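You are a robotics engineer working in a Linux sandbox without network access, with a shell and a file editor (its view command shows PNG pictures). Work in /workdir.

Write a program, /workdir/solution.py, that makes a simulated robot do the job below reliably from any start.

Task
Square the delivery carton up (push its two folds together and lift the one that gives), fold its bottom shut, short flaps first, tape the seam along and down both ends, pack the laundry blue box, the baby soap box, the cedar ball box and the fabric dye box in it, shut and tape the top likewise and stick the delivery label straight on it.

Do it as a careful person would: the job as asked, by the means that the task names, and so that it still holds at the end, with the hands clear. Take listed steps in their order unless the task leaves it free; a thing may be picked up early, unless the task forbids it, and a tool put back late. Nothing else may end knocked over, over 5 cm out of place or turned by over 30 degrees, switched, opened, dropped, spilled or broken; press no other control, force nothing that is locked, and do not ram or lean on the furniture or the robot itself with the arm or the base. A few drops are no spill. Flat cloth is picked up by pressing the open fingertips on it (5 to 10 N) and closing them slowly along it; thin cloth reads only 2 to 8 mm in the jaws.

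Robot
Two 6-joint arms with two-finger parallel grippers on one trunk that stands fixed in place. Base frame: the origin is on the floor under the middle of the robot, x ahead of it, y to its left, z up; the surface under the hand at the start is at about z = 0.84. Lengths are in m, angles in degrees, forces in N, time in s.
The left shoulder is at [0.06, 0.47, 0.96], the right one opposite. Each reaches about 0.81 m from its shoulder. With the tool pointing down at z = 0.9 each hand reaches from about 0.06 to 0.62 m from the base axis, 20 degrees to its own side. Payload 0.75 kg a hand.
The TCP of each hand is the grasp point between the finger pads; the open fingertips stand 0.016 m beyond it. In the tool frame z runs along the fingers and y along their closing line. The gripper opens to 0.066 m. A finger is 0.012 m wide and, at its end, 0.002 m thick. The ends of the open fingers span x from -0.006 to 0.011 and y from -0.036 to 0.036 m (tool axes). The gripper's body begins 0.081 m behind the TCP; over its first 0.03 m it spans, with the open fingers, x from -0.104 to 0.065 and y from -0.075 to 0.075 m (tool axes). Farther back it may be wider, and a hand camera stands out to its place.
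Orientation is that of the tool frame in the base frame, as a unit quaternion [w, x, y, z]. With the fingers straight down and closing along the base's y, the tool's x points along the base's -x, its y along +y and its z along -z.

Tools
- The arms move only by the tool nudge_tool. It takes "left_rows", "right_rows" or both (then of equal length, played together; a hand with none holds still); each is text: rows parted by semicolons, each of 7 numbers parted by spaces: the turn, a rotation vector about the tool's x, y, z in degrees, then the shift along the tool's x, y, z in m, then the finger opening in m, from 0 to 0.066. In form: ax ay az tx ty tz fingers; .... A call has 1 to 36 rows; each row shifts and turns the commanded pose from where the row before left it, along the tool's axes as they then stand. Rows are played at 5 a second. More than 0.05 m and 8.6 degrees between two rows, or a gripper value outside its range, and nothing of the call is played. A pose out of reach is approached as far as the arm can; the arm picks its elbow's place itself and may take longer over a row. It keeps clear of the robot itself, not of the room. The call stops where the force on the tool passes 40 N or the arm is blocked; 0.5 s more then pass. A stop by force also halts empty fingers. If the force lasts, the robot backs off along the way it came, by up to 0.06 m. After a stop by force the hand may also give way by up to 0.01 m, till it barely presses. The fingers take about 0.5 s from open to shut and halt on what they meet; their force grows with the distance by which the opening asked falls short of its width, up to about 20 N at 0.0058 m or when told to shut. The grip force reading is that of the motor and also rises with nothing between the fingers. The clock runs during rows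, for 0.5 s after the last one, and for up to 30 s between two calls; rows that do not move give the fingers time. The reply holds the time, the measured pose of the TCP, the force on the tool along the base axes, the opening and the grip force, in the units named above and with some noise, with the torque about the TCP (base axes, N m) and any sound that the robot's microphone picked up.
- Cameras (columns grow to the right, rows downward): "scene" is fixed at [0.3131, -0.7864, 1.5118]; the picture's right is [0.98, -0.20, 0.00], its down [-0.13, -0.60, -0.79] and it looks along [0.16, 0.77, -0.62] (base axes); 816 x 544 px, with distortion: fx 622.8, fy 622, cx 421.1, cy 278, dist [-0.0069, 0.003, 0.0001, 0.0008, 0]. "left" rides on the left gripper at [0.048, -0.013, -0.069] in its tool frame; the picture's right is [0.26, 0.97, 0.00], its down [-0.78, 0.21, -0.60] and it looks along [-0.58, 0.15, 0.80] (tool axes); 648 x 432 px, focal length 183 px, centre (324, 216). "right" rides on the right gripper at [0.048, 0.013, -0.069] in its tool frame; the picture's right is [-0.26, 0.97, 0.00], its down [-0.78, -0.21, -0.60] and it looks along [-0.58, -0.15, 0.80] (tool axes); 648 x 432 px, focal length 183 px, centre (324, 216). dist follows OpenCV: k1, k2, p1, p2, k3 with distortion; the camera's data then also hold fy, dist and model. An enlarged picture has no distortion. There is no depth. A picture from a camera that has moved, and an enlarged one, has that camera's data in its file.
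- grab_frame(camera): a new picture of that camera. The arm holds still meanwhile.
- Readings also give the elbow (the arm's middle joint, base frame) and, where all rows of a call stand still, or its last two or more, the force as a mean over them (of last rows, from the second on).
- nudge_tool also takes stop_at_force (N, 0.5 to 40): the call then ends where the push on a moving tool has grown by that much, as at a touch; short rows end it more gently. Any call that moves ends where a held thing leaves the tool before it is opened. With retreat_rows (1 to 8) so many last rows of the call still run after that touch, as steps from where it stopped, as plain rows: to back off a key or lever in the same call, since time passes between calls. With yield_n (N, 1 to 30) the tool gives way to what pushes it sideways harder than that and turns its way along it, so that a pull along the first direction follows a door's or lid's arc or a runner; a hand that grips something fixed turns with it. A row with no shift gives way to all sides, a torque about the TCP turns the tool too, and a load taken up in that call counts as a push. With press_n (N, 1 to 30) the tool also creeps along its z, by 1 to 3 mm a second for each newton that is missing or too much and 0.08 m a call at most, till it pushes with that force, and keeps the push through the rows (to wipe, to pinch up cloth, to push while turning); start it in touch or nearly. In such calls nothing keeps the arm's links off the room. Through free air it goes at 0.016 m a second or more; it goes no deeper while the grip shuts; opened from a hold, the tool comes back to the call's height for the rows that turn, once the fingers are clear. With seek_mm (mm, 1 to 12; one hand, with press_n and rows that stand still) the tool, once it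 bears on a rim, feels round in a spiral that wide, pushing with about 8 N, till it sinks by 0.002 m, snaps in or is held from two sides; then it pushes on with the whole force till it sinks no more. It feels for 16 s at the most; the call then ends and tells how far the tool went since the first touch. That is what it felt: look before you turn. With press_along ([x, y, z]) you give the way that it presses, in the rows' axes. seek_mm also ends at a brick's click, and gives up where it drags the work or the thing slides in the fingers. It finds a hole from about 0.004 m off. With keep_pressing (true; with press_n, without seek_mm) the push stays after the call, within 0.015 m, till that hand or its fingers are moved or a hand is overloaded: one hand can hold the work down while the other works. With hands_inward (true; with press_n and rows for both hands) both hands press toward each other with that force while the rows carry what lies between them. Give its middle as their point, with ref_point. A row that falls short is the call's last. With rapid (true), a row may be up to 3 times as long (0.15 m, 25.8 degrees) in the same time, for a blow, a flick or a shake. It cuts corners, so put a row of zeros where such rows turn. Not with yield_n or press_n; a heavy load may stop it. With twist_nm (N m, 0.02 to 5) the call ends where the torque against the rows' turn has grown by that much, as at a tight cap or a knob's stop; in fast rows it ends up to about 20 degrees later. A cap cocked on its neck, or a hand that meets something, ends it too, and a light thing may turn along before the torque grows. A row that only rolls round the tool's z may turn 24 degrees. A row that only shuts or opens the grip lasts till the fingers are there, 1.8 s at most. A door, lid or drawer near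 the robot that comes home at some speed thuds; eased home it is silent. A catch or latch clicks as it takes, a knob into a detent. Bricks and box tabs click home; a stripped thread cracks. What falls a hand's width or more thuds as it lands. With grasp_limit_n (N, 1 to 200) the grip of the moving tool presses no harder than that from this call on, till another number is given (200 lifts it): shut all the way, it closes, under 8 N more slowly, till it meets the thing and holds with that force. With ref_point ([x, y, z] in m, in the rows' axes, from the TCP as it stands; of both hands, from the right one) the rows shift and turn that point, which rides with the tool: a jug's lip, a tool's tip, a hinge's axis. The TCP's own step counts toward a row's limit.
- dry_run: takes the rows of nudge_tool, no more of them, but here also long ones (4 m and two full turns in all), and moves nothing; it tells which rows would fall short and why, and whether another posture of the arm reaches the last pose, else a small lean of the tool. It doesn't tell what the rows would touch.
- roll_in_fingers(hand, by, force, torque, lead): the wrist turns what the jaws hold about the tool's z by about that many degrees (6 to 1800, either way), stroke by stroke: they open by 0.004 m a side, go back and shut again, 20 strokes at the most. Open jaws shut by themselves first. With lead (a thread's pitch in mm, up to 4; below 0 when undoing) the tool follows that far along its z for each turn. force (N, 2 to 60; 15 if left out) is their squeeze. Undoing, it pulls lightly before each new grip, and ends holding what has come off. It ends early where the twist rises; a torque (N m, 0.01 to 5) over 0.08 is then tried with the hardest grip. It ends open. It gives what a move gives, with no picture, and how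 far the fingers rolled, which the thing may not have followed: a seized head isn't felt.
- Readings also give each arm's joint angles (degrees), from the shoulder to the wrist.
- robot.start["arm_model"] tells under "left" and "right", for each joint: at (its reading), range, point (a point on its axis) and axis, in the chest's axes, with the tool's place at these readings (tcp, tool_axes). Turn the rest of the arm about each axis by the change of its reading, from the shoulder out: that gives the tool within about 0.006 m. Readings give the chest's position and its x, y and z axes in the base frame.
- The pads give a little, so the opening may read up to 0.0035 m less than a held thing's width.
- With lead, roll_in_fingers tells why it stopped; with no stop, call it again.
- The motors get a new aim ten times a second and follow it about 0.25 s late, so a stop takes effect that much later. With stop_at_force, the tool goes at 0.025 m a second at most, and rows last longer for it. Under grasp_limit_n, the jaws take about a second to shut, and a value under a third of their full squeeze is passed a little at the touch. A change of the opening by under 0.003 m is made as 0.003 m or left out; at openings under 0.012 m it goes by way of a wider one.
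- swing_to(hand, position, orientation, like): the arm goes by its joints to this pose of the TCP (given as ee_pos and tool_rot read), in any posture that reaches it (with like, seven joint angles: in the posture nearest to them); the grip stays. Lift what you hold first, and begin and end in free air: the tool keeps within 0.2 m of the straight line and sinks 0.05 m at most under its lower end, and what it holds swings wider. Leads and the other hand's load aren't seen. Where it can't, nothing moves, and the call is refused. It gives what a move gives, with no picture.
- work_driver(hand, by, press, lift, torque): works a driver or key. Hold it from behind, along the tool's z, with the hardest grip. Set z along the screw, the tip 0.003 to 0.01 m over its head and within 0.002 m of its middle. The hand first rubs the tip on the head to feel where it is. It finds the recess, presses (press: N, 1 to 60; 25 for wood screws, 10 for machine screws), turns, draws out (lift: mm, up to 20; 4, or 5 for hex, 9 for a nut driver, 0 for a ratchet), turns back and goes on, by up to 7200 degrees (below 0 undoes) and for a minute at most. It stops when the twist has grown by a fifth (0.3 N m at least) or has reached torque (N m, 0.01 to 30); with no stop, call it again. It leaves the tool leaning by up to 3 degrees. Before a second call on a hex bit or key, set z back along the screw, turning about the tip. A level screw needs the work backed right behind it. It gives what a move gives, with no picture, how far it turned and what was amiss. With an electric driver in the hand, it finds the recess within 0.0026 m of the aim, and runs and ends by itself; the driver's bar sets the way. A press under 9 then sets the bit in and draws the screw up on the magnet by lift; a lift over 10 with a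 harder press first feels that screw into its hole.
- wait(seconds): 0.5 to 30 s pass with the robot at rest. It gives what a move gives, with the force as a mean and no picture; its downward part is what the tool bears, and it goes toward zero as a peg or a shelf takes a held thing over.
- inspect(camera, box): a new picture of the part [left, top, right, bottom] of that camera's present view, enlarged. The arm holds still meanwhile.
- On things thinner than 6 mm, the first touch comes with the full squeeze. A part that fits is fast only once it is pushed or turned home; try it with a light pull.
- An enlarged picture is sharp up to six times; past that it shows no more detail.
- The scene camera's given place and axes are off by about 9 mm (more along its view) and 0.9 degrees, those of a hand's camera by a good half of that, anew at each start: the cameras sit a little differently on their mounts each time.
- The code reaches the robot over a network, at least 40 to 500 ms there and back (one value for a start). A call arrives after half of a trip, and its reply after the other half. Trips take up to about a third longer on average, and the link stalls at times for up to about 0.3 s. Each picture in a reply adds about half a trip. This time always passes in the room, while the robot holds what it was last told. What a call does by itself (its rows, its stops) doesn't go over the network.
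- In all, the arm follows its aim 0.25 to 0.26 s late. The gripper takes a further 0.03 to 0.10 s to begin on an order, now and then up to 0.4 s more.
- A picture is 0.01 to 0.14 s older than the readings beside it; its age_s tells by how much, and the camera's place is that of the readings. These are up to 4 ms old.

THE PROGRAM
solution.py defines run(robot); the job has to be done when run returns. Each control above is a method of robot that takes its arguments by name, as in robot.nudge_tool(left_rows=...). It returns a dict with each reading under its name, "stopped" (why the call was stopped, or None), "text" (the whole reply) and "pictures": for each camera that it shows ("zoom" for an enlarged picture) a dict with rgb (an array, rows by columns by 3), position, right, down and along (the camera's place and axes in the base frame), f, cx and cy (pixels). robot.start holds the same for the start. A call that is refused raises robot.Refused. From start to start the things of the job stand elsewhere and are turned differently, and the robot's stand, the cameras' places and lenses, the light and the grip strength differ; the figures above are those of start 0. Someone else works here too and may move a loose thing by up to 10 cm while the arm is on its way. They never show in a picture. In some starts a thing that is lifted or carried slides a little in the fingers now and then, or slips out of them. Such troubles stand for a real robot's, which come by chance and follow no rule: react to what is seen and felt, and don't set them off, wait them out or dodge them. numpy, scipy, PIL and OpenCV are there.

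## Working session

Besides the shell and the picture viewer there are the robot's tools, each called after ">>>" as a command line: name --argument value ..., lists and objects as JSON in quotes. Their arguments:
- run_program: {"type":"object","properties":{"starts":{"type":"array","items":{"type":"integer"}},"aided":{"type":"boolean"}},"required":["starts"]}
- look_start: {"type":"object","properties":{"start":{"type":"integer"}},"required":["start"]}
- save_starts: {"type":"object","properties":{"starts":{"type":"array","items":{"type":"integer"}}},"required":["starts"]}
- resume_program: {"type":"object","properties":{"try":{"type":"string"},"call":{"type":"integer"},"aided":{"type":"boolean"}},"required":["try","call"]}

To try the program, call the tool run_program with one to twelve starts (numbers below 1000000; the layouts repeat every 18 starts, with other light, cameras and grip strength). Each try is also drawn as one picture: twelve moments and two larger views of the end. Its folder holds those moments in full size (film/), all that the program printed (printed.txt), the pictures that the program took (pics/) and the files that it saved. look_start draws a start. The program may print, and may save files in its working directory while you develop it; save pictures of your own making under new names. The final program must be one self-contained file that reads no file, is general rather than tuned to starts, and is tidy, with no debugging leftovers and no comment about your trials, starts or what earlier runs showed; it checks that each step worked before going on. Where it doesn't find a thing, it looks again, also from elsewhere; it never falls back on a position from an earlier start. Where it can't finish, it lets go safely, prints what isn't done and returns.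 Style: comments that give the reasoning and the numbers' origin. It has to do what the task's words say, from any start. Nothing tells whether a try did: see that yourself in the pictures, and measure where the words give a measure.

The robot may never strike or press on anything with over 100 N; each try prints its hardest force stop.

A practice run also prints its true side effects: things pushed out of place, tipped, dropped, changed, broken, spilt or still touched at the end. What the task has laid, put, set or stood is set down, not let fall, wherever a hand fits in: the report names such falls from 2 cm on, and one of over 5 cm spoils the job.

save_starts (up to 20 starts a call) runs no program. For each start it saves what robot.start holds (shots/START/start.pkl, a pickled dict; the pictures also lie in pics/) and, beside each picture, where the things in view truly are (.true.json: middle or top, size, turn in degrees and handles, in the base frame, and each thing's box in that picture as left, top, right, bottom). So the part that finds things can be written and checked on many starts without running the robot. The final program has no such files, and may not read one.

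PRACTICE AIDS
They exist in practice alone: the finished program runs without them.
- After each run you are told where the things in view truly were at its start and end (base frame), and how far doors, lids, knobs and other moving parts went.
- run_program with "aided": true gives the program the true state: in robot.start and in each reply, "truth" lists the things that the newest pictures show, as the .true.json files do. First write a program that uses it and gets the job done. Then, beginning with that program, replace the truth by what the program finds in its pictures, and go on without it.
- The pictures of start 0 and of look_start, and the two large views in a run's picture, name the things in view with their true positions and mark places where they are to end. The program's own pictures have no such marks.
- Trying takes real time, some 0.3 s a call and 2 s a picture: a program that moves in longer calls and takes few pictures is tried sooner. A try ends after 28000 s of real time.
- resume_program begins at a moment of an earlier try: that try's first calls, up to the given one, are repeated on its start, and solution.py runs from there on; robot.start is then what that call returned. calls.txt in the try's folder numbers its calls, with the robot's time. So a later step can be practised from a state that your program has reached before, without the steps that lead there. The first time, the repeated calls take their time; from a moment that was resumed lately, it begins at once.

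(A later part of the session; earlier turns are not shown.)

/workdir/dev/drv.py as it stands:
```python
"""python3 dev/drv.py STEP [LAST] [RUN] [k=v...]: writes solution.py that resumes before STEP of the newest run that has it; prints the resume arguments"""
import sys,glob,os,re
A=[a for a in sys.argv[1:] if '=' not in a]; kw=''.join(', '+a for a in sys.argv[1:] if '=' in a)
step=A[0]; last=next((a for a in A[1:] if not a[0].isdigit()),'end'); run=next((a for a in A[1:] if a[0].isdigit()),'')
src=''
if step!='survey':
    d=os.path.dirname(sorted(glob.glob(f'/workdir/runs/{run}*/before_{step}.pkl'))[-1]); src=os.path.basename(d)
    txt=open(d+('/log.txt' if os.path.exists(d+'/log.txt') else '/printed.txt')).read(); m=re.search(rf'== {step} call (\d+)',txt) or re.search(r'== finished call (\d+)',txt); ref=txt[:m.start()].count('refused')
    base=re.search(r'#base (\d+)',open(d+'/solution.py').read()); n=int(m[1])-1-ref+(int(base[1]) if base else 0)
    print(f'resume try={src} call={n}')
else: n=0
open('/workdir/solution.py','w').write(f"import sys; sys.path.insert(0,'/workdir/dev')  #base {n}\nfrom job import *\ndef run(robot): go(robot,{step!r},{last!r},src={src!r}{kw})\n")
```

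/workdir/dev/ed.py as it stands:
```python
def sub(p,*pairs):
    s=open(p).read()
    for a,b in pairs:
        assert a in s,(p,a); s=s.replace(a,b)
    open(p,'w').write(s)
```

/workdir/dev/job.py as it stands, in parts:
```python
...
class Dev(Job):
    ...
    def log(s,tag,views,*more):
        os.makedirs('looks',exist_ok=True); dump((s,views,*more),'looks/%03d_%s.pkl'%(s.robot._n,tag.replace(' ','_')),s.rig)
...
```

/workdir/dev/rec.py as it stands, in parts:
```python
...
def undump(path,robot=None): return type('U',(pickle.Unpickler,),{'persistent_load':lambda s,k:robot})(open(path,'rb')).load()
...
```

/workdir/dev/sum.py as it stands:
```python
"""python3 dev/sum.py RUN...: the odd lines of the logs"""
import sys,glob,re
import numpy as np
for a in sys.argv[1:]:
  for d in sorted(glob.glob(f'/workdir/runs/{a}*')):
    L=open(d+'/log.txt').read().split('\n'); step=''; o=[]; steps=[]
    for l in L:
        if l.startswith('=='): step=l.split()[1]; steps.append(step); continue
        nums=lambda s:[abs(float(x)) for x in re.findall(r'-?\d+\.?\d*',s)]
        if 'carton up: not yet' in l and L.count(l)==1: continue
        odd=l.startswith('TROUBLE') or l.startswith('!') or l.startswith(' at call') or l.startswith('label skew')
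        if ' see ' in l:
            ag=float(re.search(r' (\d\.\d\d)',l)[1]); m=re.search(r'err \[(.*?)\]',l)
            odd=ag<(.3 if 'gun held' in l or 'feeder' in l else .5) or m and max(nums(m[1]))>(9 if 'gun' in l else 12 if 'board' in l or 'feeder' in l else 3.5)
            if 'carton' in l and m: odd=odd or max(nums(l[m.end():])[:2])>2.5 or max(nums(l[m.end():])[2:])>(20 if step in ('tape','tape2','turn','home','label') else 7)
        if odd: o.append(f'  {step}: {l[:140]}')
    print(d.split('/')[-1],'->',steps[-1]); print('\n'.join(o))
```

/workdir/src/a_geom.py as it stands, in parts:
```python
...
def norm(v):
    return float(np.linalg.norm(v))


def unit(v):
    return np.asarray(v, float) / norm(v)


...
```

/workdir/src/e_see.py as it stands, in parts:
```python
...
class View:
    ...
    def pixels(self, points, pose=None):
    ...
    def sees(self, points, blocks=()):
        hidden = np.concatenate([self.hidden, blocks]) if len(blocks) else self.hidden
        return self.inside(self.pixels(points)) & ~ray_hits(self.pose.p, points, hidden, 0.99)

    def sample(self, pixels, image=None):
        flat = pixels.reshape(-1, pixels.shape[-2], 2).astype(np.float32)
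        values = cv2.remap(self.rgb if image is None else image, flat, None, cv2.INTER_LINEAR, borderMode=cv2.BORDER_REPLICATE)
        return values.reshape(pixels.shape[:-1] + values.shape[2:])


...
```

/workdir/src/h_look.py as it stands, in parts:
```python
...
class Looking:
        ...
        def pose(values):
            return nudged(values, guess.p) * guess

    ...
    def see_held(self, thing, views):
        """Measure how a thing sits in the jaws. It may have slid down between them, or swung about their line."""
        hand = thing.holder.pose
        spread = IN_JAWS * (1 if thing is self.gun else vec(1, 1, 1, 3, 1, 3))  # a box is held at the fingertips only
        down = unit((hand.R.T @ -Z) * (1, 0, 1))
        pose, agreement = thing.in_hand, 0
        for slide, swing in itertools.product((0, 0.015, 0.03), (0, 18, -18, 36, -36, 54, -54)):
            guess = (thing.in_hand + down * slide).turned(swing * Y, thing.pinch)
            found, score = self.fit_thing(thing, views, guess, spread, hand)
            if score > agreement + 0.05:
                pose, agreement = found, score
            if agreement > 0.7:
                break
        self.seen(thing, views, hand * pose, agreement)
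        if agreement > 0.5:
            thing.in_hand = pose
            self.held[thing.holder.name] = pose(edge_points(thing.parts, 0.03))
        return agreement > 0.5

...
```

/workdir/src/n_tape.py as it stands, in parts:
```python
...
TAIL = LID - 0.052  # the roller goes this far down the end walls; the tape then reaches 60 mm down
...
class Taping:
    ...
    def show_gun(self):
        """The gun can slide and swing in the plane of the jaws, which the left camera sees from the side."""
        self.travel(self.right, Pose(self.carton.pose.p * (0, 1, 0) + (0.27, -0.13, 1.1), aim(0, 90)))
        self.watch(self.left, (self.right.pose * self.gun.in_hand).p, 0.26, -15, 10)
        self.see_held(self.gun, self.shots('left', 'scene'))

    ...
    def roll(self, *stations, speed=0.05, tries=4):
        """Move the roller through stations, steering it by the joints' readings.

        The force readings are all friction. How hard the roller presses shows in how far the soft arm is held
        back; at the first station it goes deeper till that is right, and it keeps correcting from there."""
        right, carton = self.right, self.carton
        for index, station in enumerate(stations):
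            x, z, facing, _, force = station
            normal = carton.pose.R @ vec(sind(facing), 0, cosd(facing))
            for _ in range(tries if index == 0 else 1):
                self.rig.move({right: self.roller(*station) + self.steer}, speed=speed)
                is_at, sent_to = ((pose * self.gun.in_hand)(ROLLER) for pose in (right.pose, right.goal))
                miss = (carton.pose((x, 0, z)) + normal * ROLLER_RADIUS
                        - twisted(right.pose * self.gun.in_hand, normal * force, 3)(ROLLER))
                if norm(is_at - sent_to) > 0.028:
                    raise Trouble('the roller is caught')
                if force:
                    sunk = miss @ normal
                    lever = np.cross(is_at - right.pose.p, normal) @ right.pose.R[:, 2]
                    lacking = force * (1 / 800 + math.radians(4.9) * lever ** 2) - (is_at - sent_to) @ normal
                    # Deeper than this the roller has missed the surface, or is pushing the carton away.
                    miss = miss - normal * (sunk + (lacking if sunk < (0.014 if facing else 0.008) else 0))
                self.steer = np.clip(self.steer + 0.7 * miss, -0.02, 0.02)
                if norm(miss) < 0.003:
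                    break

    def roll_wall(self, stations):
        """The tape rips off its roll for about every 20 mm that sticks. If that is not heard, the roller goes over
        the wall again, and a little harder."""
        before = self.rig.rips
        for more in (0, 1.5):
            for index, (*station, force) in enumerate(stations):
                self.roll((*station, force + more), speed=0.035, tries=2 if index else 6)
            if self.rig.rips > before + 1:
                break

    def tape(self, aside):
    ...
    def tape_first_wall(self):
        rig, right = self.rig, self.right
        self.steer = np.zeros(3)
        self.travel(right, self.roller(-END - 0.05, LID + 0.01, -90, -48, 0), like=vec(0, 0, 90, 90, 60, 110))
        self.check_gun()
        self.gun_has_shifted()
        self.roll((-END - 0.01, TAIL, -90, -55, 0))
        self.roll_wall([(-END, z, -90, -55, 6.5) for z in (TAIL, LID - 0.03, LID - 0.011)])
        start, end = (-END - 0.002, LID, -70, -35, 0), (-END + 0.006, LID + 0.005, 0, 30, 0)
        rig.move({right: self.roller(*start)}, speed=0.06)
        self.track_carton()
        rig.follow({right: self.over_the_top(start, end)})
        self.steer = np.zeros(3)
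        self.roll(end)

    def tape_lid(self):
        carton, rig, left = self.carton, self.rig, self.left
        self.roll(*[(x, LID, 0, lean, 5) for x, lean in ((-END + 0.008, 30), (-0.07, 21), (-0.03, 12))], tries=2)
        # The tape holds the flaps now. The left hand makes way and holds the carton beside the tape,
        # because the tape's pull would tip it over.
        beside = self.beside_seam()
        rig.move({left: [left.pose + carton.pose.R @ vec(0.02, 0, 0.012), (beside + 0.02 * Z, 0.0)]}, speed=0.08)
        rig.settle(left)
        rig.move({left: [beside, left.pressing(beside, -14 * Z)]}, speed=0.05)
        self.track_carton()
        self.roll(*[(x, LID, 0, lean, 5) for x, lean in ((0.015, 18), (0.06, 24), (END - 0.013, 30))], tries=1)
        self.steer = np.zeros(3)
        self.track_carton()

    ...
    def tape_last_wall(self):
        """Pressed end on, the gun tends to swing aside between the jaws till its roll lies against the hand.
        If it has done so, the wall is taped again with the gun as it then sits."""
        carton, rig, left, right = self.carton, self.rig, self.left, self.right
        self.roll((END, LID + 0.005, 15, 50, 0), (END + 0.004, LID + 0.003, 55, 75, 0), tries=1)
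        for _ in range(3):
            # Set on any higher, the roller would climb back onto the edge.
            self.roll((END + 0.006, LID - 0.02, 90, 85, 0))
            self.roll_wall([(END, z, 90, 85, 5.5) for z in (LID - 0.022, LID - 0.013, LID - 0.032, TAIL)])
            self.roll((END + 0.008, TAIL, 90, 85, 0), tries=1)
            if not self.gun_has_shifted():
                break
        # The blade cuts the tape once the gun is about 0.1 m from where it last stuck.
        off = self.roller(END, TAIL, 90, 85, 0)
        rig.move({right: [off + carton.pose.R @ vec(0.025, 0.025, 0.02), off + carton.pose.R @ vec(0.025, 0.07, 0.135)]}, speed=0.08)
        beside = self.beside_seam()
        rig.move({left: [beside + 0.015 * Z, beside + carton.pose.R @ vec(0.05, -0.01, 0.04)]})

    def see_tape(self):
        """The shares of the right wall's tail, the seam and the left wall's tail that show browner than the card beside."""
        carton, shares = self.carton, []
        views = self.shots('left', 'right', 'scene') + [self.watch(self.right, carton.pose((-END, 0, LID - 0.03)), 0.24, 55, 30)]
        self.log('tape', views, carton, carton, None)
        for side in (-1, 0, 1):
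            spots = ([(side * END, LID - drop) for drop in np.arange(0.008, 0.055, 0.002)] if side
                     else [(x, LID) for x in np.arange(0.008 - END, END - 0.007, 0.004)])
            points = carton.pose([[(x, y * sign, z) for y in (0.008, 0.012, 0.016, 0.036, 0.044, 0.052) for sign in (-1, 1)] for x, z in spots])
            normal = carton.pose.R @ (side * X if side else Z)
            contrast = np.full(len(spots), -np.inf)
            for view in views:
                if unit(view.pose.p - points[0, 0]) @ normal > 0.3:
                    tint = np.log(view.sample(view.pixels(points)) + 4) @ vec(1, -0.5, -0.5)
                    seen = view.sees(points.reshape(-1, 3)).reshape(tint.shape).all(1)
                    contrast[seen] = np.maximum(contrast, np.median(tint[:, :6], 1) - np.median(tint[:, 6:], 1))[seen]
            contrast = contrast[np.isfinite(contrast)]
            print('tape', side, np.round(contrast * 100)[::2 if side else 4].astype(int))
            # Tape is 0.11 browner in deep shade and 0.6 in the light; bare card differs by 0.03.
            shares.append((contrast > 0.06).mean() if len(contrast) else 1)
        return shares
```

```bash
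cd /workdir; python3 - <<'E'
import sys; sys.path.insert(0,'dev')
from ed import *
sub('src/n_tape.py',
("0.26, -15, 10)","0.26, -15, 5)"),
("""                    miss = miss - normal * (sunk + (lacking if sunk < (0.014 if facing else 0.008) else 0))
""","""                    deepest = 0.008 if not facing and abs(x) > END - 0.02 else 0.014
                    miss = miss - normal * (sunk + (lacking if sunk < deepest else 0))
"""),
('''    def roll_wall(self, stations):
        """The tape rips off its roll for about every 20 mm that sticks. If that is not heard, the roller goes over
        the wall again, and a little harder."""
        before = self.rig.rips
        for more in (0, 1.5):
            for index, (*station, force) in enumerate(stations):
                self.roll((*station, force + more), speed=0.035, tries=2 if index else 6)
            if self.rig.rips > before + 1:
                break
''','''    def press_tape(self, stations, rips):
        """The tape rips off its roll for about every 30 mm that sticks. If that is not heard as often as it should,
        the roller goes over the stretch again, and a little harder."""
        before = self.rig.rips
        for more in (0, 1.5):
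            for index, (*station, force) in enumerate(stations):
                self.roll((*station, force + more), speed=0.035, tries=2 if index else 6)
            if self.rig.rips >= before + rips:
                break
'''),
("self.roll_wall([(-END, z, -90, -55, 6.5) for z in (TAIL, LID - 0.03, LID - 0.011)])","self.press_tape([(-END, z, -90, -55, 6.5) for z in (TAIL, LID - 0.03, LID - 0.011)], 2)"),
("self.roll_wall([(END, z, 90, 85, 5.5) for z in (LID - 0.022, LID - 0.013, LID - 0.032, TAIL)])","self.press_tape([(END, z, 90, 85, 5.5) for z in (LID - 0.022, LID - 0.013, LID - 0.032, TAIL)], 2)"),
("""        self.roll(*[(x, LID, 0, lean, 5) for x, lean in ((-END + 0.008, 30), (-0.07, 21), (-0.03, 12))], tries=2)
""","""        # The roller finds the lid's height well away from the edge, and only then goes back to that.
        self.roll((-0.088, LID + 0.004, 0, 26, 0), tries=1)
        self.press_tape([(x, LID, 0, lean, 6) for x, lean in ((-0.088, 26), (0.011 - END, 29), (-0.07, 21), (-0.03, 12))], 3)
"""),
("""        self.roll(*[(x, LID, 0, lean, 5) for x, lean in ((0.015, 18), (0.06, 24), (END - 0.013, 30))], tries=1)
""","""        self.press_tape([(x, LID, 0, lean, 6) for x, lean in ((-0.025, 13), (0.015, 18), (0.06, 24), (END - 0.013, 30))], 3)
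"""),
("@ vec(1, -0.5, -0.5)","@ vec(1, -1, 0)"),
("""            # Tape is 0.11 browner in deep shade and 0.6 in the light; bare card differs by 0.03.
            shares.append((contrast > 0.06).mean()""","""            # In log(red/green), tape differs from card by 0.08 in deep shade and 0.19 in the light.
            shares.append((contrast > 0.04).mean()"""),
("that show browner than","that show redder than"))
sub('src/h_look.py',("if score > agreement + 0.05:\n                pose, agreement = found, score\n            if agreement > 0.7:","if score > agreement + 0.08:\n                pose, agreement = found, score\n            if agreement > 0.65:"))
E
grep -n "def roll" -A26 src/n_tape.py | head -40; python3 dev/drv.py survey; cat solution.py
```

```text
137:    def roller(self, x, z, facing, lean, force):
138-        """The right tool's pose with the roller pressing on the carton at (x, z) of its seam's plane.
139-
140-        `facing` is the surface's direction: -90 the right wall, 0 the lid, 90 the left wall. The gun twists about
141-        the grip by 8 degrees per N m, wrist and pads together, and the arm gives by 1 mm for 0.8 N."""
142-        carton = self.carton
143-        normal = carton.pose.R @ vec(sind(facing), 0, cosd(facing))
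144-        gun = gun_at(carton.pose((x, 0, z)) + normal * ROLLER_RADIUS, carton.seam, lean)
145-        pose = twisted(gun, normal * force, -8) * self.gun.in_hand.inv() - normal * force / 800
146-        # Over the lid the wrist is bent backward. Where it would be nearly straight, its last joint would run into
147-        # its stop, so there the gun is skewed by a few degrees.
148-        skewed = [pose.turned(-skew * Z, gun(ROLLER)) for skew in (range(22) if facing == 0 else ())]
149-        return next((at for at in skewed if any(q[4] < 0 and q[3] > 20 and q[5] < 155 for q in self.right.postures(at))), pose)
150-
151-    def over_the_top(self, start, end):
152-        """Postures from one call of `roller` to another, across the place where the wrist is straight.
153-
154-        Keeping the gun upright there would spin the forearm into its stop. So the forearm and the wrist go evenly
155-        from the one value to the other, and the gun may lean sideways meanwhile; its roller stays where it should be."""
156-        right, ahead = self.right, self.carton.pose.R[:, 0]
157-        first, last = (next((q for q in right.postures(self.roller(*station)) if q[4] * side > 0), None)
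158-                       for station, side in ((start, 1), (end, -1)))
159-        if first is None or last is None:
160-            raise Trouble('the gun cannot be brought round the first edge')
161-        point, postures = self.gun.in_hand(ROLLER), []
162-        for share in np.linspace(0, 1, 14):
163-            wanted, q = self.roller(*(vec(*start) + share * (vec(*end) - start))), first + share * (last - first)
--
174:    def roll(self, *stations, speed=0.05, tries=4):
175-        """Move the roller through stations, steering it by the joints' readings.
176-
177-        The force readings are all friction. How hard the roller presses shows in how far the soft arm is held
178-        back; at the first station it goes deeper till that is right, and it keeps correcting from there."""
179-        right, carton = self.right, self.carton
180-        for index, station in enumerate(stations):
181-            x, z, facing, _, force = station
182-            normal = carton.pose.R @ vec(sind(facing), 0, cosd(facing))
183-            for _ in range(tries if index == 0 else 1):
184-                self.rig.move({right: self.roller(*station) + self.steer}, speed=speed)
185-                is_at, sent_to = ((pose * self.gun.in_hand)(ROLLER) for pose in (right.pose, right.goal))
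import sys; sys.path.insert(0,'/workdir/dev')  #base 0
from job import *
def run(robot): go(robot,'survey','end',src='')
```

>>> run_program --starts '[6,7,8]' --aided true

```text
start 6: the program ran to its end; ended at 1187 s after 837 calls; force stops 0; side effects: none; picture: runs/111_start6/film.png
truly, at the start (base frame, m): laundry blue box middle [0.437, 0.286, 0.869], turned -88.0 degrees; delivery carton inside top [0.4, -0.015, 0.918], turned -90.0 degrees; baby soap box middle [0.439, 0.177, 0.868], turned -88.0 degrees; cedar ball box middle [0.352, 0.284, 0.87], turned -88.0 degrees; fabric dye box middle [0.354, 0.174, 0.867], turned -88.0 degrees; delivery label middle [0.563, 0.235, 0.926], turned -88.0 degrees; delivery carton front bottom flap middle [0.356, -0.015, 0.842], turned to 0.0 degrees (shut 90.0, open 0.0); delivery carton left bottom flap middle [0.36, 0.02, 0.848], turned to 0.0 degrees (shut 90.0, open 0.0); delivery carton back bottom flap middle [0.356, -0.165, 0.851], turned to 0.0 degrees (shut 90.0, open 0.0); delivery carton right bottom flap middle [0.36, -0.2, 0.844], turned to -0.0 degrees (shut 90.0, open 0.0); delivery carton left wall middle [0.445, 0.02, 0.848], turned to 2.0 degrees (shut 90.0, open 0.0); delivery carton back wall middle [0.445, -0.165, 0.851], turned to 178.0 degrees (shut 90.0, open 0.0); delivery carton right wall middle [0.445, -0.2, 0.844], turned to 2.0 degrees (shut 90.0, open 0.0); goods board middle [0.483, 0.233, 0.845], turned -88.0 degrees; delivery carton left top flap middle [0.53, 0.02, 0.848], turned to 0.0 degrees (shut 90.0, open 0.0); delivery carton front top flap middle [0.534, -0.015, 0.842], turned to 0.0 degrees (shut 90.0, open 0.0)
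truly, at the end (base frame, m): delivery carton middle [0.285, -0.15, 0.892], turned 134.0 degrees; delivery label middle [0.319, -0.122, 0.945], turned -134.0 degrees; red tape gun middle [0.473, -0.38, 0.88], turned 1.0 degrees; tape gun board middle [0.477, -0.381, 0.845], turned -89.0 degrees; delivery carton left wall middle [0.416, -0.174, 0.892], turned to 87.5 degrees (shut 90.0, open 0.0); delivery carton left top flap middle [0.388, -0.148, 0.939], turned to 89.9 degrees (shut 90.0, open 0.0); goods board middle [0.483, 0.233, 0.845], turned -88.0 degrees
truly, parts that move: delivery carton front bottom flap turns from 90 (shut) to 0 (open) degrees: 0 at the start, -0.9 to 90.3 on the way, 90 at the end; delivery carton left bottom flap turns from 90 (shut) to 0 (open) degrees: 0 at the start, 0 to 150 on the way, 89.7 at the end; delivery carton back bottom flap turns from 90 (shut) to 0 (open) degrees: 0 at the start, 0 to 90.3 on the way, 90 at the end; delivery carton right bottom flap turns from 90 (shut) to 0 (open) degrees: -0 at the start, -0 to 146.9 on the way, 89.7 at the end; delivery carton left wall turns from 90 (shut) to 0 (open) degrees: 2 at the start, 2 to 132.5 on the way, 87.5 at the end; delivery carton back wall turns from 90 (shut) to 0 (open) degrees: 178 at the start, 47.5 to 178 on the way, 92.5 at the end; delivery carton right wall turns from 90 (shut) to 0 (open) degrees: 2 at the start, 2 to 88.2 on the way, 87.5 at the end; delivery carton left top flap turns from 90 (shut) to 0 (open) degrees: 0 at the start, 0 to 109.4 on the way, 89.9 at the end

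start 7: the program ran to its end; ended at 1148 s after 678 calls; force stops 0; side effects: none; picture: runs/111_start7/film.png
truly, at the start (base frame, m): delivery carton middle [0.445, -0.115, 0.842], turned -90.0 degrees; laundry blue box middle [0.429, 0.194, 0.869], turned -91.0 degrees; delivery carton inside top [0.4, -0.115, 0.918], turned -90.0 degrees; baby soap box middle [0.428, 0.084, 0.868], turned -91.0 degrees; cedar ball box middle [0.344, 0.195, 0.87], turned -91.0 degrees; fabric dye box middle [0.343, 0.085, 0.867], turned -91.0 degrees; delivery label middle [0.554, 0.137, 0.926], turned -91.0 degrees; delivery carton left bottom flap middle [0.36, -0.08, 0.848], turned to 0.0 degrees (shut 90.0, open 0.0); delivery carton front bottom flap middle [0.356, -0.115, 0.842], turned to 0.0 degrees (shut 90.0, open 0.0); goods board middle [0.474, 0.138, 0.845], turned -91.0 degrees; delivery carton back bottom flap middle [0.356, -0.265, 0.851], turned to 0.0 degrees (shut 90.0, open 0.0); delivery carton left wall middle [0.445, -0.08, 0.848], turned to 2.0 degrees (shut 90.0, open 0.0); delivery carton right bottom flap middle [0.36, -0.3, 0.844], turned to -0.0 degrees (shut 90.0, open 0.0); label feeder middle [0.58, 0.137, 0.888], turned -91.0 degrees; delivery carton back wall middle [0.445, -0.265, 0.851], turned to 178.0 degrees (shut 90.0, open 0.0); delivery carton right wall middle [0.445, -0.3, 0.844], turned to 2.0 degrees (shut 90.0, open 0.0)
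truly, at the end (base frame, m): delivery carton middle [0.279, -0.174, 0.892], turned 134.0 degrees; delivery label middle [0.312, -0.144, 0.945], turned -135.0 degrees; red tape gun middle [0.452, -0.488, 0.88], turned 0.0 degrees; tape gun board middle [0.458, -0.491, 0.845], turned -90.0 degrees; delivery carton left wall middle [0.411, -0.199, 0.892], turned to 88.5 degrees (shut 90.0, open 0.0); delivery carton left top flap middle [0.384, -0.172, 0.939], turned to 89.8 degrees (shut 90.0, open 0.0); delivery carton front top flap middle [0.307, -0.147, 0.943], turned to 90.1 degrees (shut 90.0, open 0.0)
truly, parts that move: delivery carton left bottom flap turns from 90 (shut) to 0 (open) degrees: 0 at the start, -0.2 to 151.8 on the way, 89.7 at the end; delivery carton front bottom flap turns from 90 (shut) to 0 (open) degrees: 0 at the start, -0.2 to 90.3 on the way, 90.1 at the end; delivery carton back bottom flap turns from 90 (shut) to 0 (open) degrees: 0 at the start, -0.3 to 90.3 on the way, 90 at the end; delivery carton left wall turns from 90 (shut) to 0 (open) degrees: 2 at the start, 2 to 133 on the way, 88.5 at the end; delivery carton right bottom flap turns from 90 (shut) to 0 (open) degrees: -0 at the start, -0 to 150.4 on the way, 89.7 at the end; delivery carton back wall turns from 90 (shut) to 0 (open) degrees: 178 at the start, 47 to 178 on the way, 91.5 at the end; delivery carton right wall turns from 90 (shut) to 0 (open) degrees: 2 at the start, 2 to 133 on the way, 88.5 at the end; delivery carton left top flap turns from 90 (shut) to 0 (open) degrees: 0 at the start, 0 to 110.9 on the way, 89.8 at the end

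start 8: the program ran to its end; ended at 1131 s after 766 calls; force stops 0; side effects: none; picture: runs/111_start8/film.png
truly, at the start (base frame, m): delivery carton middle [0.445, -0.115, 0.842], turned -90.0 degrees; laundry blue box middle [0.435, 0.2, 0.869], turned -90.0 degrees; delivery carton inside top [0.4, -0.115, 0.918], turned -90.0 degrees; baby soap box middle [0.435, 0.09, 0.868], turned -90.0 degrees; cedar ball box middle [0.35, 0.2, 0.87], turned -90.0 degrees; fabric dye box middle [0.35, 0.09, 0.867], turned -90.0 degrees; delivery label middle [0.56, 0.145, 0.926], turned -90.0 degrees; delivery carton left bottom flap middle [0.36, -0.08, 0.848], turned to 0.0 degrees (shut 90.0, open 0.0); delivery carton front bottom flap middle [0.356, -0.115, 0.842], turned to 0.0 degrees (shut 90.0, open 0.0); goods board middle [0.48, 0.145, 0.845], turned -90.0 degrees; delivery carton left wall middle [0.445, -0.08, 0.848], turned to 2.0 degrees (shut 90.0, open 0.0); delivery carton back bottom flap middle [0.356, -0.265, 0.851], turned to 0.0 degrees (shut 90.0, open 0.0); delivery carton right bottom flap middle [0.36, -0.3, 0.844], turned to -0.0 degrees (shut 90.0, open 0.0); delivery carton back wall middle [0.445, -0.265, 0.851], turned to 178.0 degrees (shut 90.0, open 0.0); label feeder middle [0.586, 0.145, 0.888], turned -90.0 degrees; delivery carton left top flap middle [0.53, -0.08, 0.848], turned to 0.0 degrees (shut 90.0, open 0.0)
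truly, at the end (base frame, m): delivery carton middle [0.278, -0.175, 0.892], turned 134.0 degrees; delivery label middle [0.309, -0.145, 0.945], turned -136.0 degrees; red tape gun middle [0.477, -0.493, 0.88], turned 0.0 degrees; tape gun board middle [0.48, -0.495, 0.845], turned -90.0 degrees; delivery carton left top flap middle [0.381, -0.173, 0.939], turned to 89.8 degrees (shut 90.0, open 0.0); delivery carton left wall middle [0.409, -0.2, 0.892], turned to 87.5 degrees (shut 90.0, open 0.0); delivery carton front top flap middle [0.306, -0.148, 0.943], turned to 90.1 degrees (shut 90.0, open 0.0)
truly, parts that move: delivery carton left bottom flap turns from 90 (shut) to 0 (open) degrees: 0 at the start, 0 to 146.7 on the way, 89.7 at the end; delivery carton front bottom flap turns from 90 (shut) to 0 (open) degrees: 0 at the start, -0.1 to 90.3 on the way, 90.1 at the end; delivery carton left wall turns from 90 (shut) to 0 (open) degrees: 2 at the start, 2 to 132.7 on the way, 87.5 at the end; delivery carton back bottom flap turns from 90 (shut) to 0 (open) degrees: 0 at the start, 0 to 90.3 on the way, 90 at the end; delivery carton right bottom flap turns from 90 (shut) to 0 (open) degrees: -0 at the start, -0 to 145.4 on the way, 89.7 at the end; delivery carton back wall turns from 90 (shut) to 0 (open) degrees: 178 at the start, 47.3 to 178 on the way, 92.5 at the end; delivery carton left top flap turns from 90 (shut) to 0 (open) degrees: 0 at the start, 0 to 109.5 on the way, 89.8 at the end; delivery carton right wall turns from 90 (shut) to 0 (open) degrees: 2 at the start, 2 to 132.8 on the way, 87.5 at the end
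```

```bash
cd /workdir; python3 dev/sum.py 111 | cut -c1-200; grep -h "^tape\|skew" runs/111*/log.txt | cut -c1-120; python3 dev/lid.py 111 lid | cut -c1-250
```

```text
111_start6 -> finished
  tape: ! tape the bottom: not yet
  label: label skew 1.296182473617307
111_start7 -> finished
  label: label skew 0.6356419668326225
111_start8 -> finished
  tape: [227] see carton 0.86 [374 -151 968] s 121 sh 93 [86 90 84 90] err [3.7 -1.6 -3. ] 0.4 0.3 [-4 0 -6 0]
  tape: [272] see carton 0.88 [377 -151 965] s 121 sh 92 [91 90 88 90] err [-0.2 4.8 -1.9] -1.0 -0.5 [1 0 -2 0]
  pack1: ! pack the laundry blue box: the laundry blue box is not between the jaws
  pack1:  at call 351 grip_box:84 < pick_box:77 < pack:171 < <lambda>:38 < attempt:79
  pack1: ! pack the laundry blue box: not yet
  pack1: [362] see laundry 0.00 err [-63. 2.5 -0.2] yaw 7.0
  tape2: ! tape the top: the gun has slid in the jaws
  tape2:  at call 591 check_gun:96 < take_gun:79 < tape:213 < <lambda>:51 < attempt:79
  tape2: ! tape the top: not yet
  label: label skew 0.43521296888957295
tape -1 [-1 0 1 11 13 15 14 14 12 13 13 14]
tape 0 [23 22 22 22 20 22 22 21 21 22 21 21]
tape 1 [25 24 23 23 24 24 24 24 24 24 24 24]
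tape -1 [17 16 15 14 15 13 13 13 12 13 12 12]
tape 0 [23 22 22 22 20 23 23 21 22 22 22 21]
tape 1 [26 25 24 24 24 24 24 24 24 24 24 24]
tape -1 [11 11 10 10 9 10 9 10 10 9 11 10]
tape 0 [26 22 22 22 21 22 22 22 22 22 22 21 21 21]
tape 1 [26 25 26 25 25 26 26 26 26 25 25 26]
label skew 1.296182473617307
tape -1 [16 16 15 15 16 14 13 14 13 13 13 12]
tape 0 [22 21 22 21 21 21 22 21 21 21 21 21 22 22]
tape 1 [25 24 23 23 23 23 23 24 23 23 23 23]
tape -1 [13 13 13 12 12 12 12 12 11 12 12 12]
tape 0 [26 21 21 21 21 21 21 21 21 21 21 21 20 20]
tape 1 [27 27 26 25 26 26 26 26 26 26 26 26]
label skew 0.6356419668326225
tape -1 [15 17 16 16 15 15 13 14 14 13 14 13]
tape 0 [10 18 23 23 23 22 22 22 23 23 23 23 23 23]
tape 1 [24 23 23 23 22 22 23 21 22 22 22 21]
tape -1 [12 12 11 11 12 11 11 11 10 11 11 11]
tape 0 [28 23 23 22 23 23 23 23 23 24 23 22 21 21]
tape 1 [27 26 26 25 25 25 26 25 25 25 25 26]
label skew 0.43521296888957295
111_start6 -110/0:-7 -84/0:0rS -86/0:6 -100/0:9r -79/0:7 -72/1:8r -37/2:7r -33/3:7 -30/1:7 -23/5:5 -24/2:6 -23/3:7 -25/6:7 7/6:8r 13/6:8r 59/7:9r 101/8:11r
111_start6 -109/-1:-3 -79/0:0rS -84/-1:5 -84/1:8 -81/2:8 -83/1:9 -86/1:9 -90/3:9 -67/4:9r -61/1:8 -33/2:9r -25/3:9 -21/4:9r -21/5:11 -22/3:8 -26/3:7r 5/3:8r 12/3:8 58/0:10rr 96/0:10rr 95/1:10
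111_start6 -109/4:-9 -108/3:-9 -82/0:0 -91/-2:6r -89/4:8 -100/2:9r -78/3:7r -72/3:8 -39/0:7r -30/3:7 -32/2:7 9/4:8r 60/2:9rr 100/4:11r
111_start7 -109/0:-5 -109/0:-5 -86/-1:5r -85/2:8 -98/3:9r -101/2:9 -71/4:7 -39/-1:6r -37/0:7 -34/1:7 -27/0:7 15/2:7r 62/2:9rr 102/1:10r
111_start7 -106/-3:-6 -84/-10:4r -85/-4:7 -99/-6:9r -77/-2:7r -72/-3:8 -35/-1:7r -29/-1:7 -30/-2:7 -28/-1:7 13/0:8r 62/1:8rr 102/0:10r
111_start8 -75/-3:-5 -82/-7:2rS -85/-3:7 -84/-2:8 -84/-5:9 -86/-1:10 -91/-2:9 -70/-3:9r -66/-3:8 -33/-4:9r -25/-1:8 -21/-2:11r -23/0:8 -25/0:8 -24/0:7 -29/-2:7 5/-2:8r 11/-3:7 59/-4:9rr 98/-4:10r
111_start8 -82/0:0r -87/0:6 -89/3:8 -99/3:9r -74/5:7r -72/2:8 -40/2:7r -31/4:7 -27/1:7 11/-1:7r 60/2:9rr 101/0:10r
```

View /workdir/runs/111_start7/film.png

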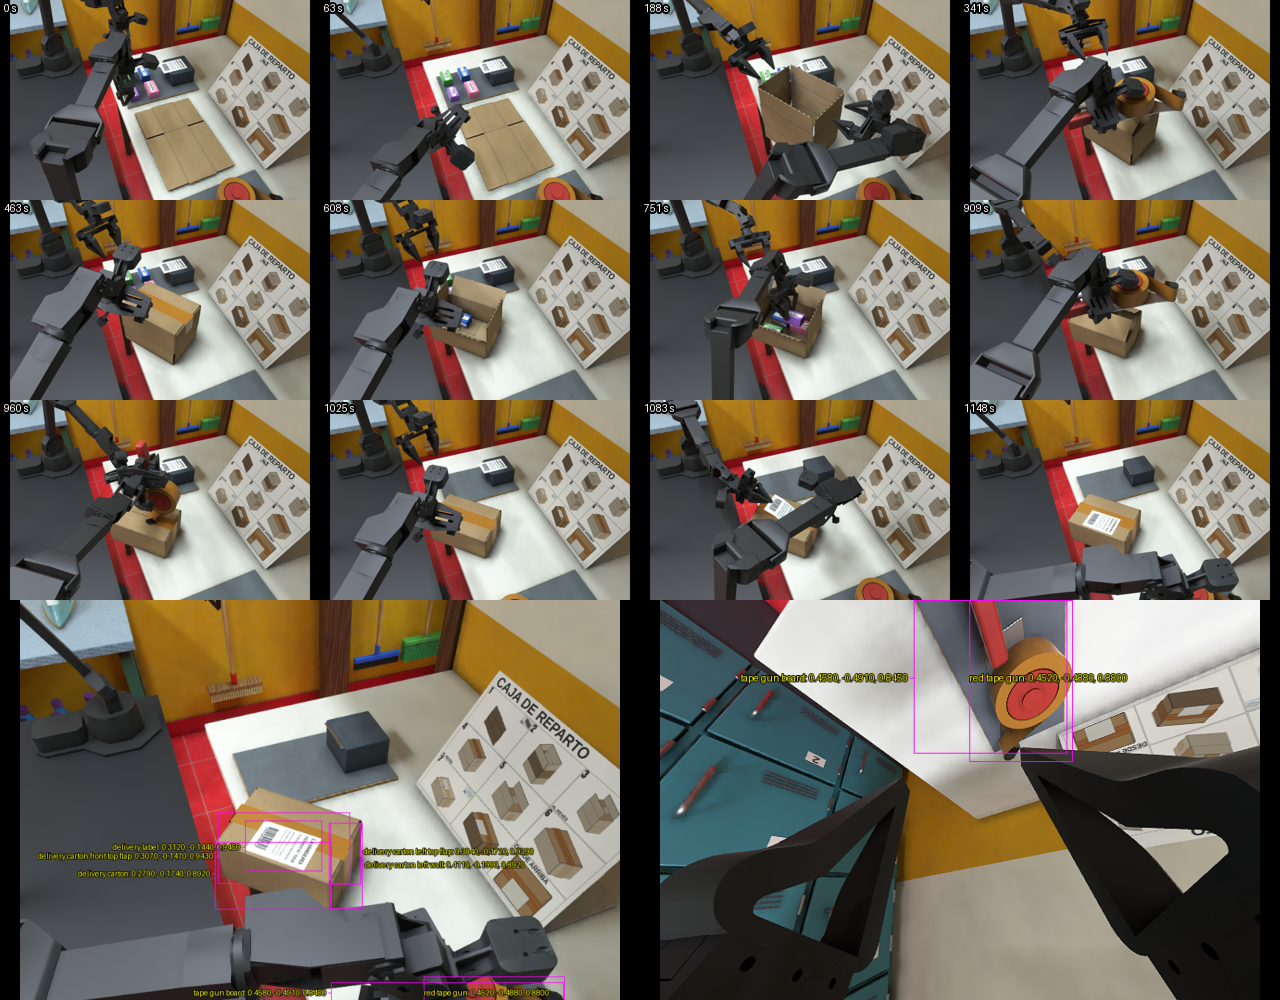

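```bash
cd /workdir; cat dev/tv.py; ls runs/111_start8/looks | grep "_tape.pkl"; cd dev; python3 tv.py '111_start8' '2*'; python3 lid.py 111 wall | cut -c1-250
```

```text
import sys; sys.path.insert(0,'/workdir/dev')
from job import *
o=[]
for f in sorted(glob.glob(f'/workdir/runs/{sys.argv[1]}*/looks/{sys.argv[2]}_tape.pkl')):
    j,V,c=undump(f)[:3]
    for v in (V[0],V[-1]): o.append((draw(v,[],crop=c.blocks(),scale=400),f[18:35]+v.camera))
sheet([i for i,_ in o],4,400,tags=[t for _,t in o])
300_tape.pkl
708_tape.pkl
111_start6 -43/-2:-10r -46/-1:-10 -51/-2:-10 -39/-1:-9r -35/-1:-9 -16/-1:-9 -15/5:5r -16/4:6 -13/6:6 -7/5:7 -20/4:7r -22/4:6 -47/3:7r
111_start6 -43/-1:-9 -48/-1:-9r -53/0:-9 -55/0:-10 -41/-1:-8 -39/-1:-9r -19/-4:-9r -10/3:4r -14/4:6 -12/3:7 -6/3:7 -17/2:6 -23/2:6r -45/3:7r
111_start6 -47/1:-13r -31/5:-12r -26/3:-12 -5/2:-12r -14/5:9r -13/3:8 -8/4:7 -18/2:7 -23/2:8r -43/5:7r
111_start7 -47/0:-13r -28/0:-12r -9/1:-12r -19/0:7r -10/1:7 -24/3:7r -28/2:7 -48/2:7r
111_start7 -42/-1:-11r -45/-1:-11 -46/1:-11 -34/4:-11r -26/0:-12 -10/2:-11r -13/0:8r -14/0:8 -17/0:7 -12/0:7 -7/0:7 -24/0:7r -27/0:7 -47/-2:7r
111_start8 -40/0:-7r -46/-1:-9 -51/0:-9 -39/2:-8r -37/1:-9 -20/-1:-8r -12/-4:4r -14/-5:5 -11/-3:7 -22/3:6r -27/3:7 -48/3:7r
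111_start8 -41/0:-10r -44/2:-10 -46/4:-11 -30/5:-12r -26/5:-12 -8/5:-12r -16/0:7r -15/0:7 -18/2:7r -13/0:7 -12/-1:7 -23/-1:8r -26/0:7 -47/3:7rTraceback (most recent call last):
  File "/workdir/dev/tv.py", line 7, in <module>
    sheet([i for i,_ in o],4,400,tags=[t for _,t in o])
    ~~~~~^^^^^^^^^^^^^^^^^^^^^^^^^^^^^^^^^^^^^^^^^^^^^^
  File "/workdir/dev/h.py", line 147, in sheet
    w=w or ims[0].shape[1]; h=max(int(i.shape[0]*min(1,w/i.shape[1])) for i in ims); out=np.zeros((h*-(-len(ims)//cols),w*cols,3),np.uint8)
                              ~~~^^^^^^^^^^^^^^^^^^^^^^^^^^^^^^^^^^^^^^^^^^^^^^^^^^
ValueError: max() iterable argument is empty
```

View /tmp/m.png

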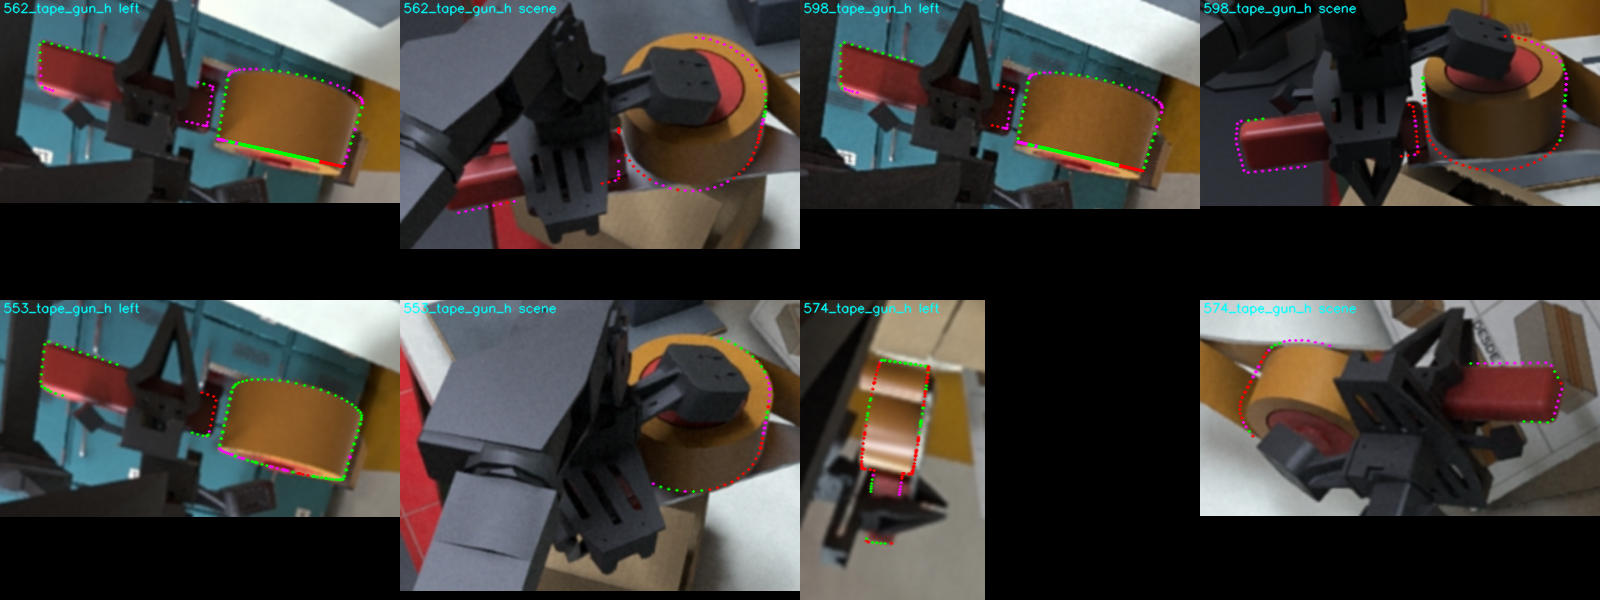

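```bash
cd /workdir/dev; rm /tmp/m.png; python3 tv.py '111_start8' '*' && ls -la /tmp/m.png
```

```text
-rw-r--r-- 1 agent agent 428314 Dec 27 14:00 /tmp/m.png
```

View /tmp/m.png

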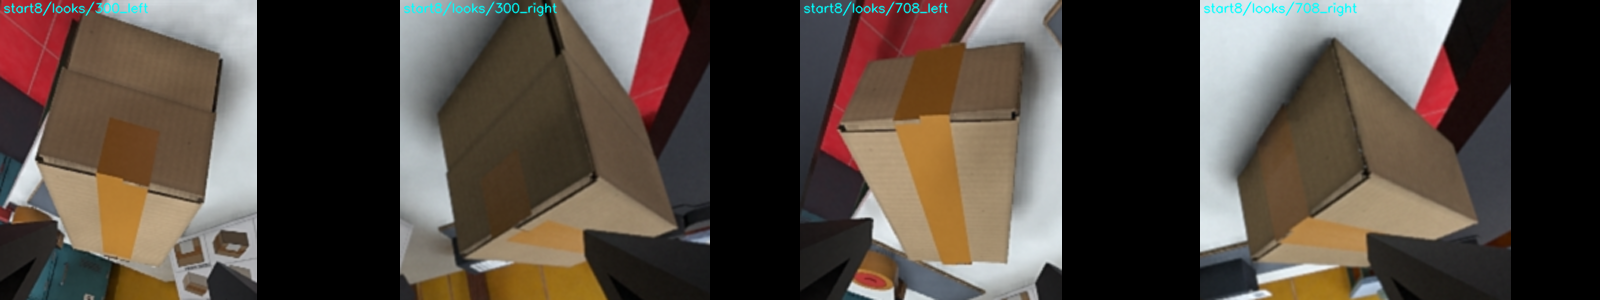

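```bash
cd /workdir/dev; cat > tp.py <<'E'
from job import *
for f in sorted(sum([glob.glob(f'/workdir/runs/{a}_tape.pkl') for a in sys.argv[1:]],[])):
    j,V,carton=undump(f)[:3]; print(f[14:])
    for side in (0,):
        spots = ([(side * END, LID - drop) for drop in np.arange(0.008, 0.055, 0.002)] if side else [(x, LID) for x in np.arange(0.008 - END, END - 0.007, 0.004)])
        points = carton.pose([[(x, y * sign, z) for y in (0.008, 0.012, 0.016, 0.036, 0.044, 0.052) for sign in (-1, 1)] for x, z in spots])
        normal = carton.pose.R @ (side * X if side else Z)
        for view in V:
            if unit(view.pose.p - points[0, 0]) @ normal > 0.3:
                tint = np.log(view.sample(view.pixels(points)) + 4) @ vec(1, -1, 0)
                seen = view.sees(points.reshape(-1, 3)).reshape(tint.shape).all(1)
                c=np.median(tint[:, :6], 1) - np.median(tint[:, 6:], 1)
                px=np.linalg.norm(view.pixels(points[:,0]+.001*carton.pose.R[:,0])-view.pixels(points[:,0]),axis=1)
                print('  ',view.camera[0],'%.2f %.2f'%(px[0],px[-1]),' '.join('%d'%round(100*x) if s else '.' for x,s in zip(c,seen)))
E
python3 tp.py '111_start8/looks/*' '111_start6/looks/*' '110_start0/looks/*' '110_start1/looks/2*'; grep -h -o "sound[^\\]*" ../runs/111_start8/texts.txt | sort | uniq -c | sort -rn | head
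```

```text
110_start0/looks/302_tape.pkl
   l 0.14 0.55 20 22 23 22 21 21 21 20 20 20 21 21 21 21 21 20 20 20 20 20 20 20 21 21 22 21 21 20 21 21 21 21 21 21 21 21 21 21 21 21 22 21 21 22 21 22 22 22 21 21 22 22 23 21
   r 0.57 0.64 22 19 20 19 20 20 18 20 21 20 20 21 20 20 20 21 22 21 20 21 21 21 22 22 22 22 21 20 21 22 22 22 22 22 23 22 22 22 22 22 22 22 21 22 22 22 22 22 22 . . . . .
   s 0.76 0.58 22 22 22 21 22 22 21 21 21 21 21 21 21 21 21 21 20 20 21 21 21 20 20 20 20 20 20 20 20 20 20 20 20 20 20 21 21 20 21 21 20 21 20 20 21 20 21 21 21 21 21 . . .
   r 0.66 0.27 12 19 18 19 18 19 18 18 18 18 18 18 . . . . . . . . . . . . . . . . . . . . . . . . . . . . . . . . . . . . . . . . . .
110_start0/looks/696_tape.pkl
   l 0.24 0.84 25 24 23 22 21 20 17 12 5 1 0 0 0 0 0 0 0 0 0 0 1 6 15 21 21 21 21 21 21 21 21 22 22 21 22 21 22 21 22 21 21 21 21 21 20 20 21 21 20 20 20 20 21 20
   r 0.57 0.60 25 23 22 21 22 21 20 17 7 0 -1 -1 0 0 0 0 0 0 0 0 -1 1 13 22 23 23 22 22 22 22 22 22 22 22 22 23 23 23 22 21 22 21 22 22 22 22 22 22 23 22 . . . .
   s 0.69 0.55 22 22 21 21 21 21 21 14 3 0 0 -1 0 0 0 0 0 0 0 0 0 6 17 20 21 20 20 21 20 20 21 20 20 20 20 21 20 20 20 20 21 20 20 20 20 20 . . . . . . . .
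   r 0.63 0.25 17 19 18 18 17 17 17 15 9 3 1 . . . . . . . . . . . . . . . . . . . . . . . . . . . . . . . . . . . . . . . . . . .
110_start0/looks/807_tape.pkl
   l 0.24 0.84 25 23 21 21 21 21 21 21 21 21 21 21 22 22 21 21 21 21 21 22 22 22 21 21 22 21 21 21 21 21 21 21 21 21 21 21 21 21 22 21 21 21 21 21 20 21 20 21 20 20 21 21 20 18
   r 0.57 0.61 23 21 22 22 22 22 21 21 21 21 21 22 22 22 22 23 22 22 23 22 22 22 22 23 22 22 22 22 22 21 23 23 22 22 23 22 22 21 22 22 24 23 22 22 22 22 22 22 20 20 . . . .
   s 0.69 0.55 22 22 21 21 21 21 21 21 21 21 21 21 21 21 21 21 21 21 21 21 21 20 21 20 21 20 21 21 21 20 21 20 20 20 21 21 20 20 20 20 20 20 20 20 20 20 . . . . . . . .
   r 0.63 0.25 17 19 18 18 18 17 17 17 17 17 17 . . . . . . . . . . . . . . . . . . . . . . . . . . . . . . . . . . . . . . . . . . .
110_start1/looks/272_tape.pkl
   l 0.14 0.56 20 22 22 22 21 21 21 21 21 21 21 21 21 21 21 21 21 21 21 21 21 21 21 21 21 21 21 21 21 21 21 21 21 21 21 21 21 21 21 21 21 22 22 21 22 22 22 22 22 22 22 22 23 20
   r 0.56 0.61 21 20 19 19 19 19 20 20 20 20 20 20 20 20 20 20 20 20 20 21 21 21 21 21 21 21 21 22 21 21 22 22 22 22 22 22 22 22 22 22 22 22 22 22 22 22 21 . . . . . . .
   s 0.79 0.65 22 22 22 21 21 21 22 22 21 21 21 21 21 21 21 21 21 21 21 21 21 21 20 21 22 21 21 21 21 21 21 22 21 20 20 22 21 21 21 22 22 21 22 22 21 21 21 22 22 22 22 22 22 20
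   r 0.62 0.26 14 19 18 18 18 18 18 18 18 18 . . . . . . . . . . . . . . . . . . . . . . . . . . . . . . . . . . . . . . . . . . . .
111_start6/looks/277_tape.pkl
   r 0.57 0.61 20 19 18 19 18 19 19 19 19 19 20 20 20 19 20 20 20 20 20 20 21 20 21 21 21 21 21 21 21 21 21 21 21 21 21 22 22 21 21 21 21 21 22 22 21 21 . . . . . . . .
   s 0.50 0.46 23 23 22 23 22 22 22 23 22 22 22 21 22 23 23 . . . 23 23 22 22 23 22 22 23 23 23 . . . . . . . . . . . . . . . . . . . . . . . . . .
   r 0.62 0.25 13 19 18 18 18 18 18 17 17 17 17 17 17 . . . . . . . . . . . . . . . . . . . . . . . . . . . . . . . . . . . . . . . . .
111_start6/looks/415_tape.pkl
   r 0.56 0.61 21 20 19 19 19 19 19 19 19 20 20 20 20 20 20 20 20 20 21 21 20 21 21 21 21 20 21 21 21 21 21 22 22 21 21 21 22 22 21 22 22 21 21 22 21 21 21 . . . . . . .
   s 0.50 0.46 23 23 23 23 22 23 23 22 22 22 22 22 22 22 23 22 . . . . 23 23 23 23 23 23 23 23 . . . . . . . . . . . . . . . . . . . . . . . . . .
   r 0.62 0.26 14 19 18 18 18 18 18 18 17 17 17 17 . . . . . . . . . . . . . . . . . . . . . . . . . . . . . . . . . . . . . . . . . .
111_start6/looks/781_tape.pkl
   l 0.22 0.80 26 26 24 22 21 21 21 21 21 21 21 21 21 21 21 21 21 21 22 22 22 21 21 22 21 21 21 21 21 21 21 22 22 22 22 21 22 22 22 22 22 22 21 22 21 21 21 21 21 21 21 21 21 20
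   r 0.57 0.58 23 21 21 21 20 20 20 20 21 21 21 21 22 21 21 22 21 21 22 22 21 22 22 22 22 21 22 22 22 21 22 22 22 21 21 22 22 22 22 22 22 22 22 21 21 21 . . . . . . . .
   s 0.47 0.45 22 23 23 22 22 23 22 22 22 23 22 . . . . . . . . . . . . . . . . . . . . . . . . . . . . . . . . . . . . . . . . . . .
   r 0.60 0.24 15 17 18 17 17 17 17 17 16 16 16 . . . . . . . . . . . . . . . . . . . . . . . . . . . . . . . . . . . . . . . . . . .
111_start8/looks/300_tape.pkl
   l 0.13 0.49 10 10 12 15 18 20 21 21 22 22 22 22 22 22 21 21 21 21 21 21 21 21 21 22 21 21 21 21 21 21 21 21 22 22 22 22 22 22 22 22 22 22 23 23 23 23 23 23 23 23 23 23 23 19
   r 0.62 0.57 1 0 1 5 11 16 19 20 21 21 21 21 21 21 21 21 21 21 21 21 22 21 22 22 22 22 22 22 22 22 23 22 23 22 22 23 23 22 23 23 23 23 22 23 23 23 23 . . . . . . .
   s 0.79 0.60 1 0 3 11 17 23 23 23 23 23 23 23 23 23 23 22 23 23 22 22 22 22 22 22 22 22 22 22 22 22 22 22 22 22 22 22 22 22 22 22 22 22 . . . . . . . . . . . .
   r 0.58 0.21 -2 0 2 8 13 16 18 19 18 18 18 18 . . . . . . . . . . . . . . . . . . . . . . . . . . . . . . . . . . . . . . . . . .
111_start8/looks/708_tape.pkl
   l 0.24 0.83 28 26 24 23 23 23 23 23 23 23 23 22 22 23 22 22 23 23 23 23 23 23 22 23 23 23 23 22 23 23 23 23 23 22 22 23 23 23 23 23 23 22 22 22 22 21 21 21 21 21 21 21 21 22
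   r 0.57 0.59 25 23 22 22 22 22 21 21 21 22 22 22 22 22 22 22 22 23 23 23 23 23 23 23 23 23 23 24 23 22 23 23 23 23 23 23 24 24 23 23 23 22 23 23 22 22 22 22 . . . . . .
   s 0.75 0.62 23 24 23 23 23 23 23 22 22 22 23 22 22 22 22 22 22 22 22 22 22 22 22 22 22 22 22 22 22 22 22 22 22 22 22 22 22 22 . . . . . . . . . . . . . . . .
   r 0.62 0.24 16 18 18 18 17 18 17 17 17 16 16 16 16 . . . . . . . . . . . . . . . . . . . . . . . . . . . . . . . . . . . . . . . . .
```

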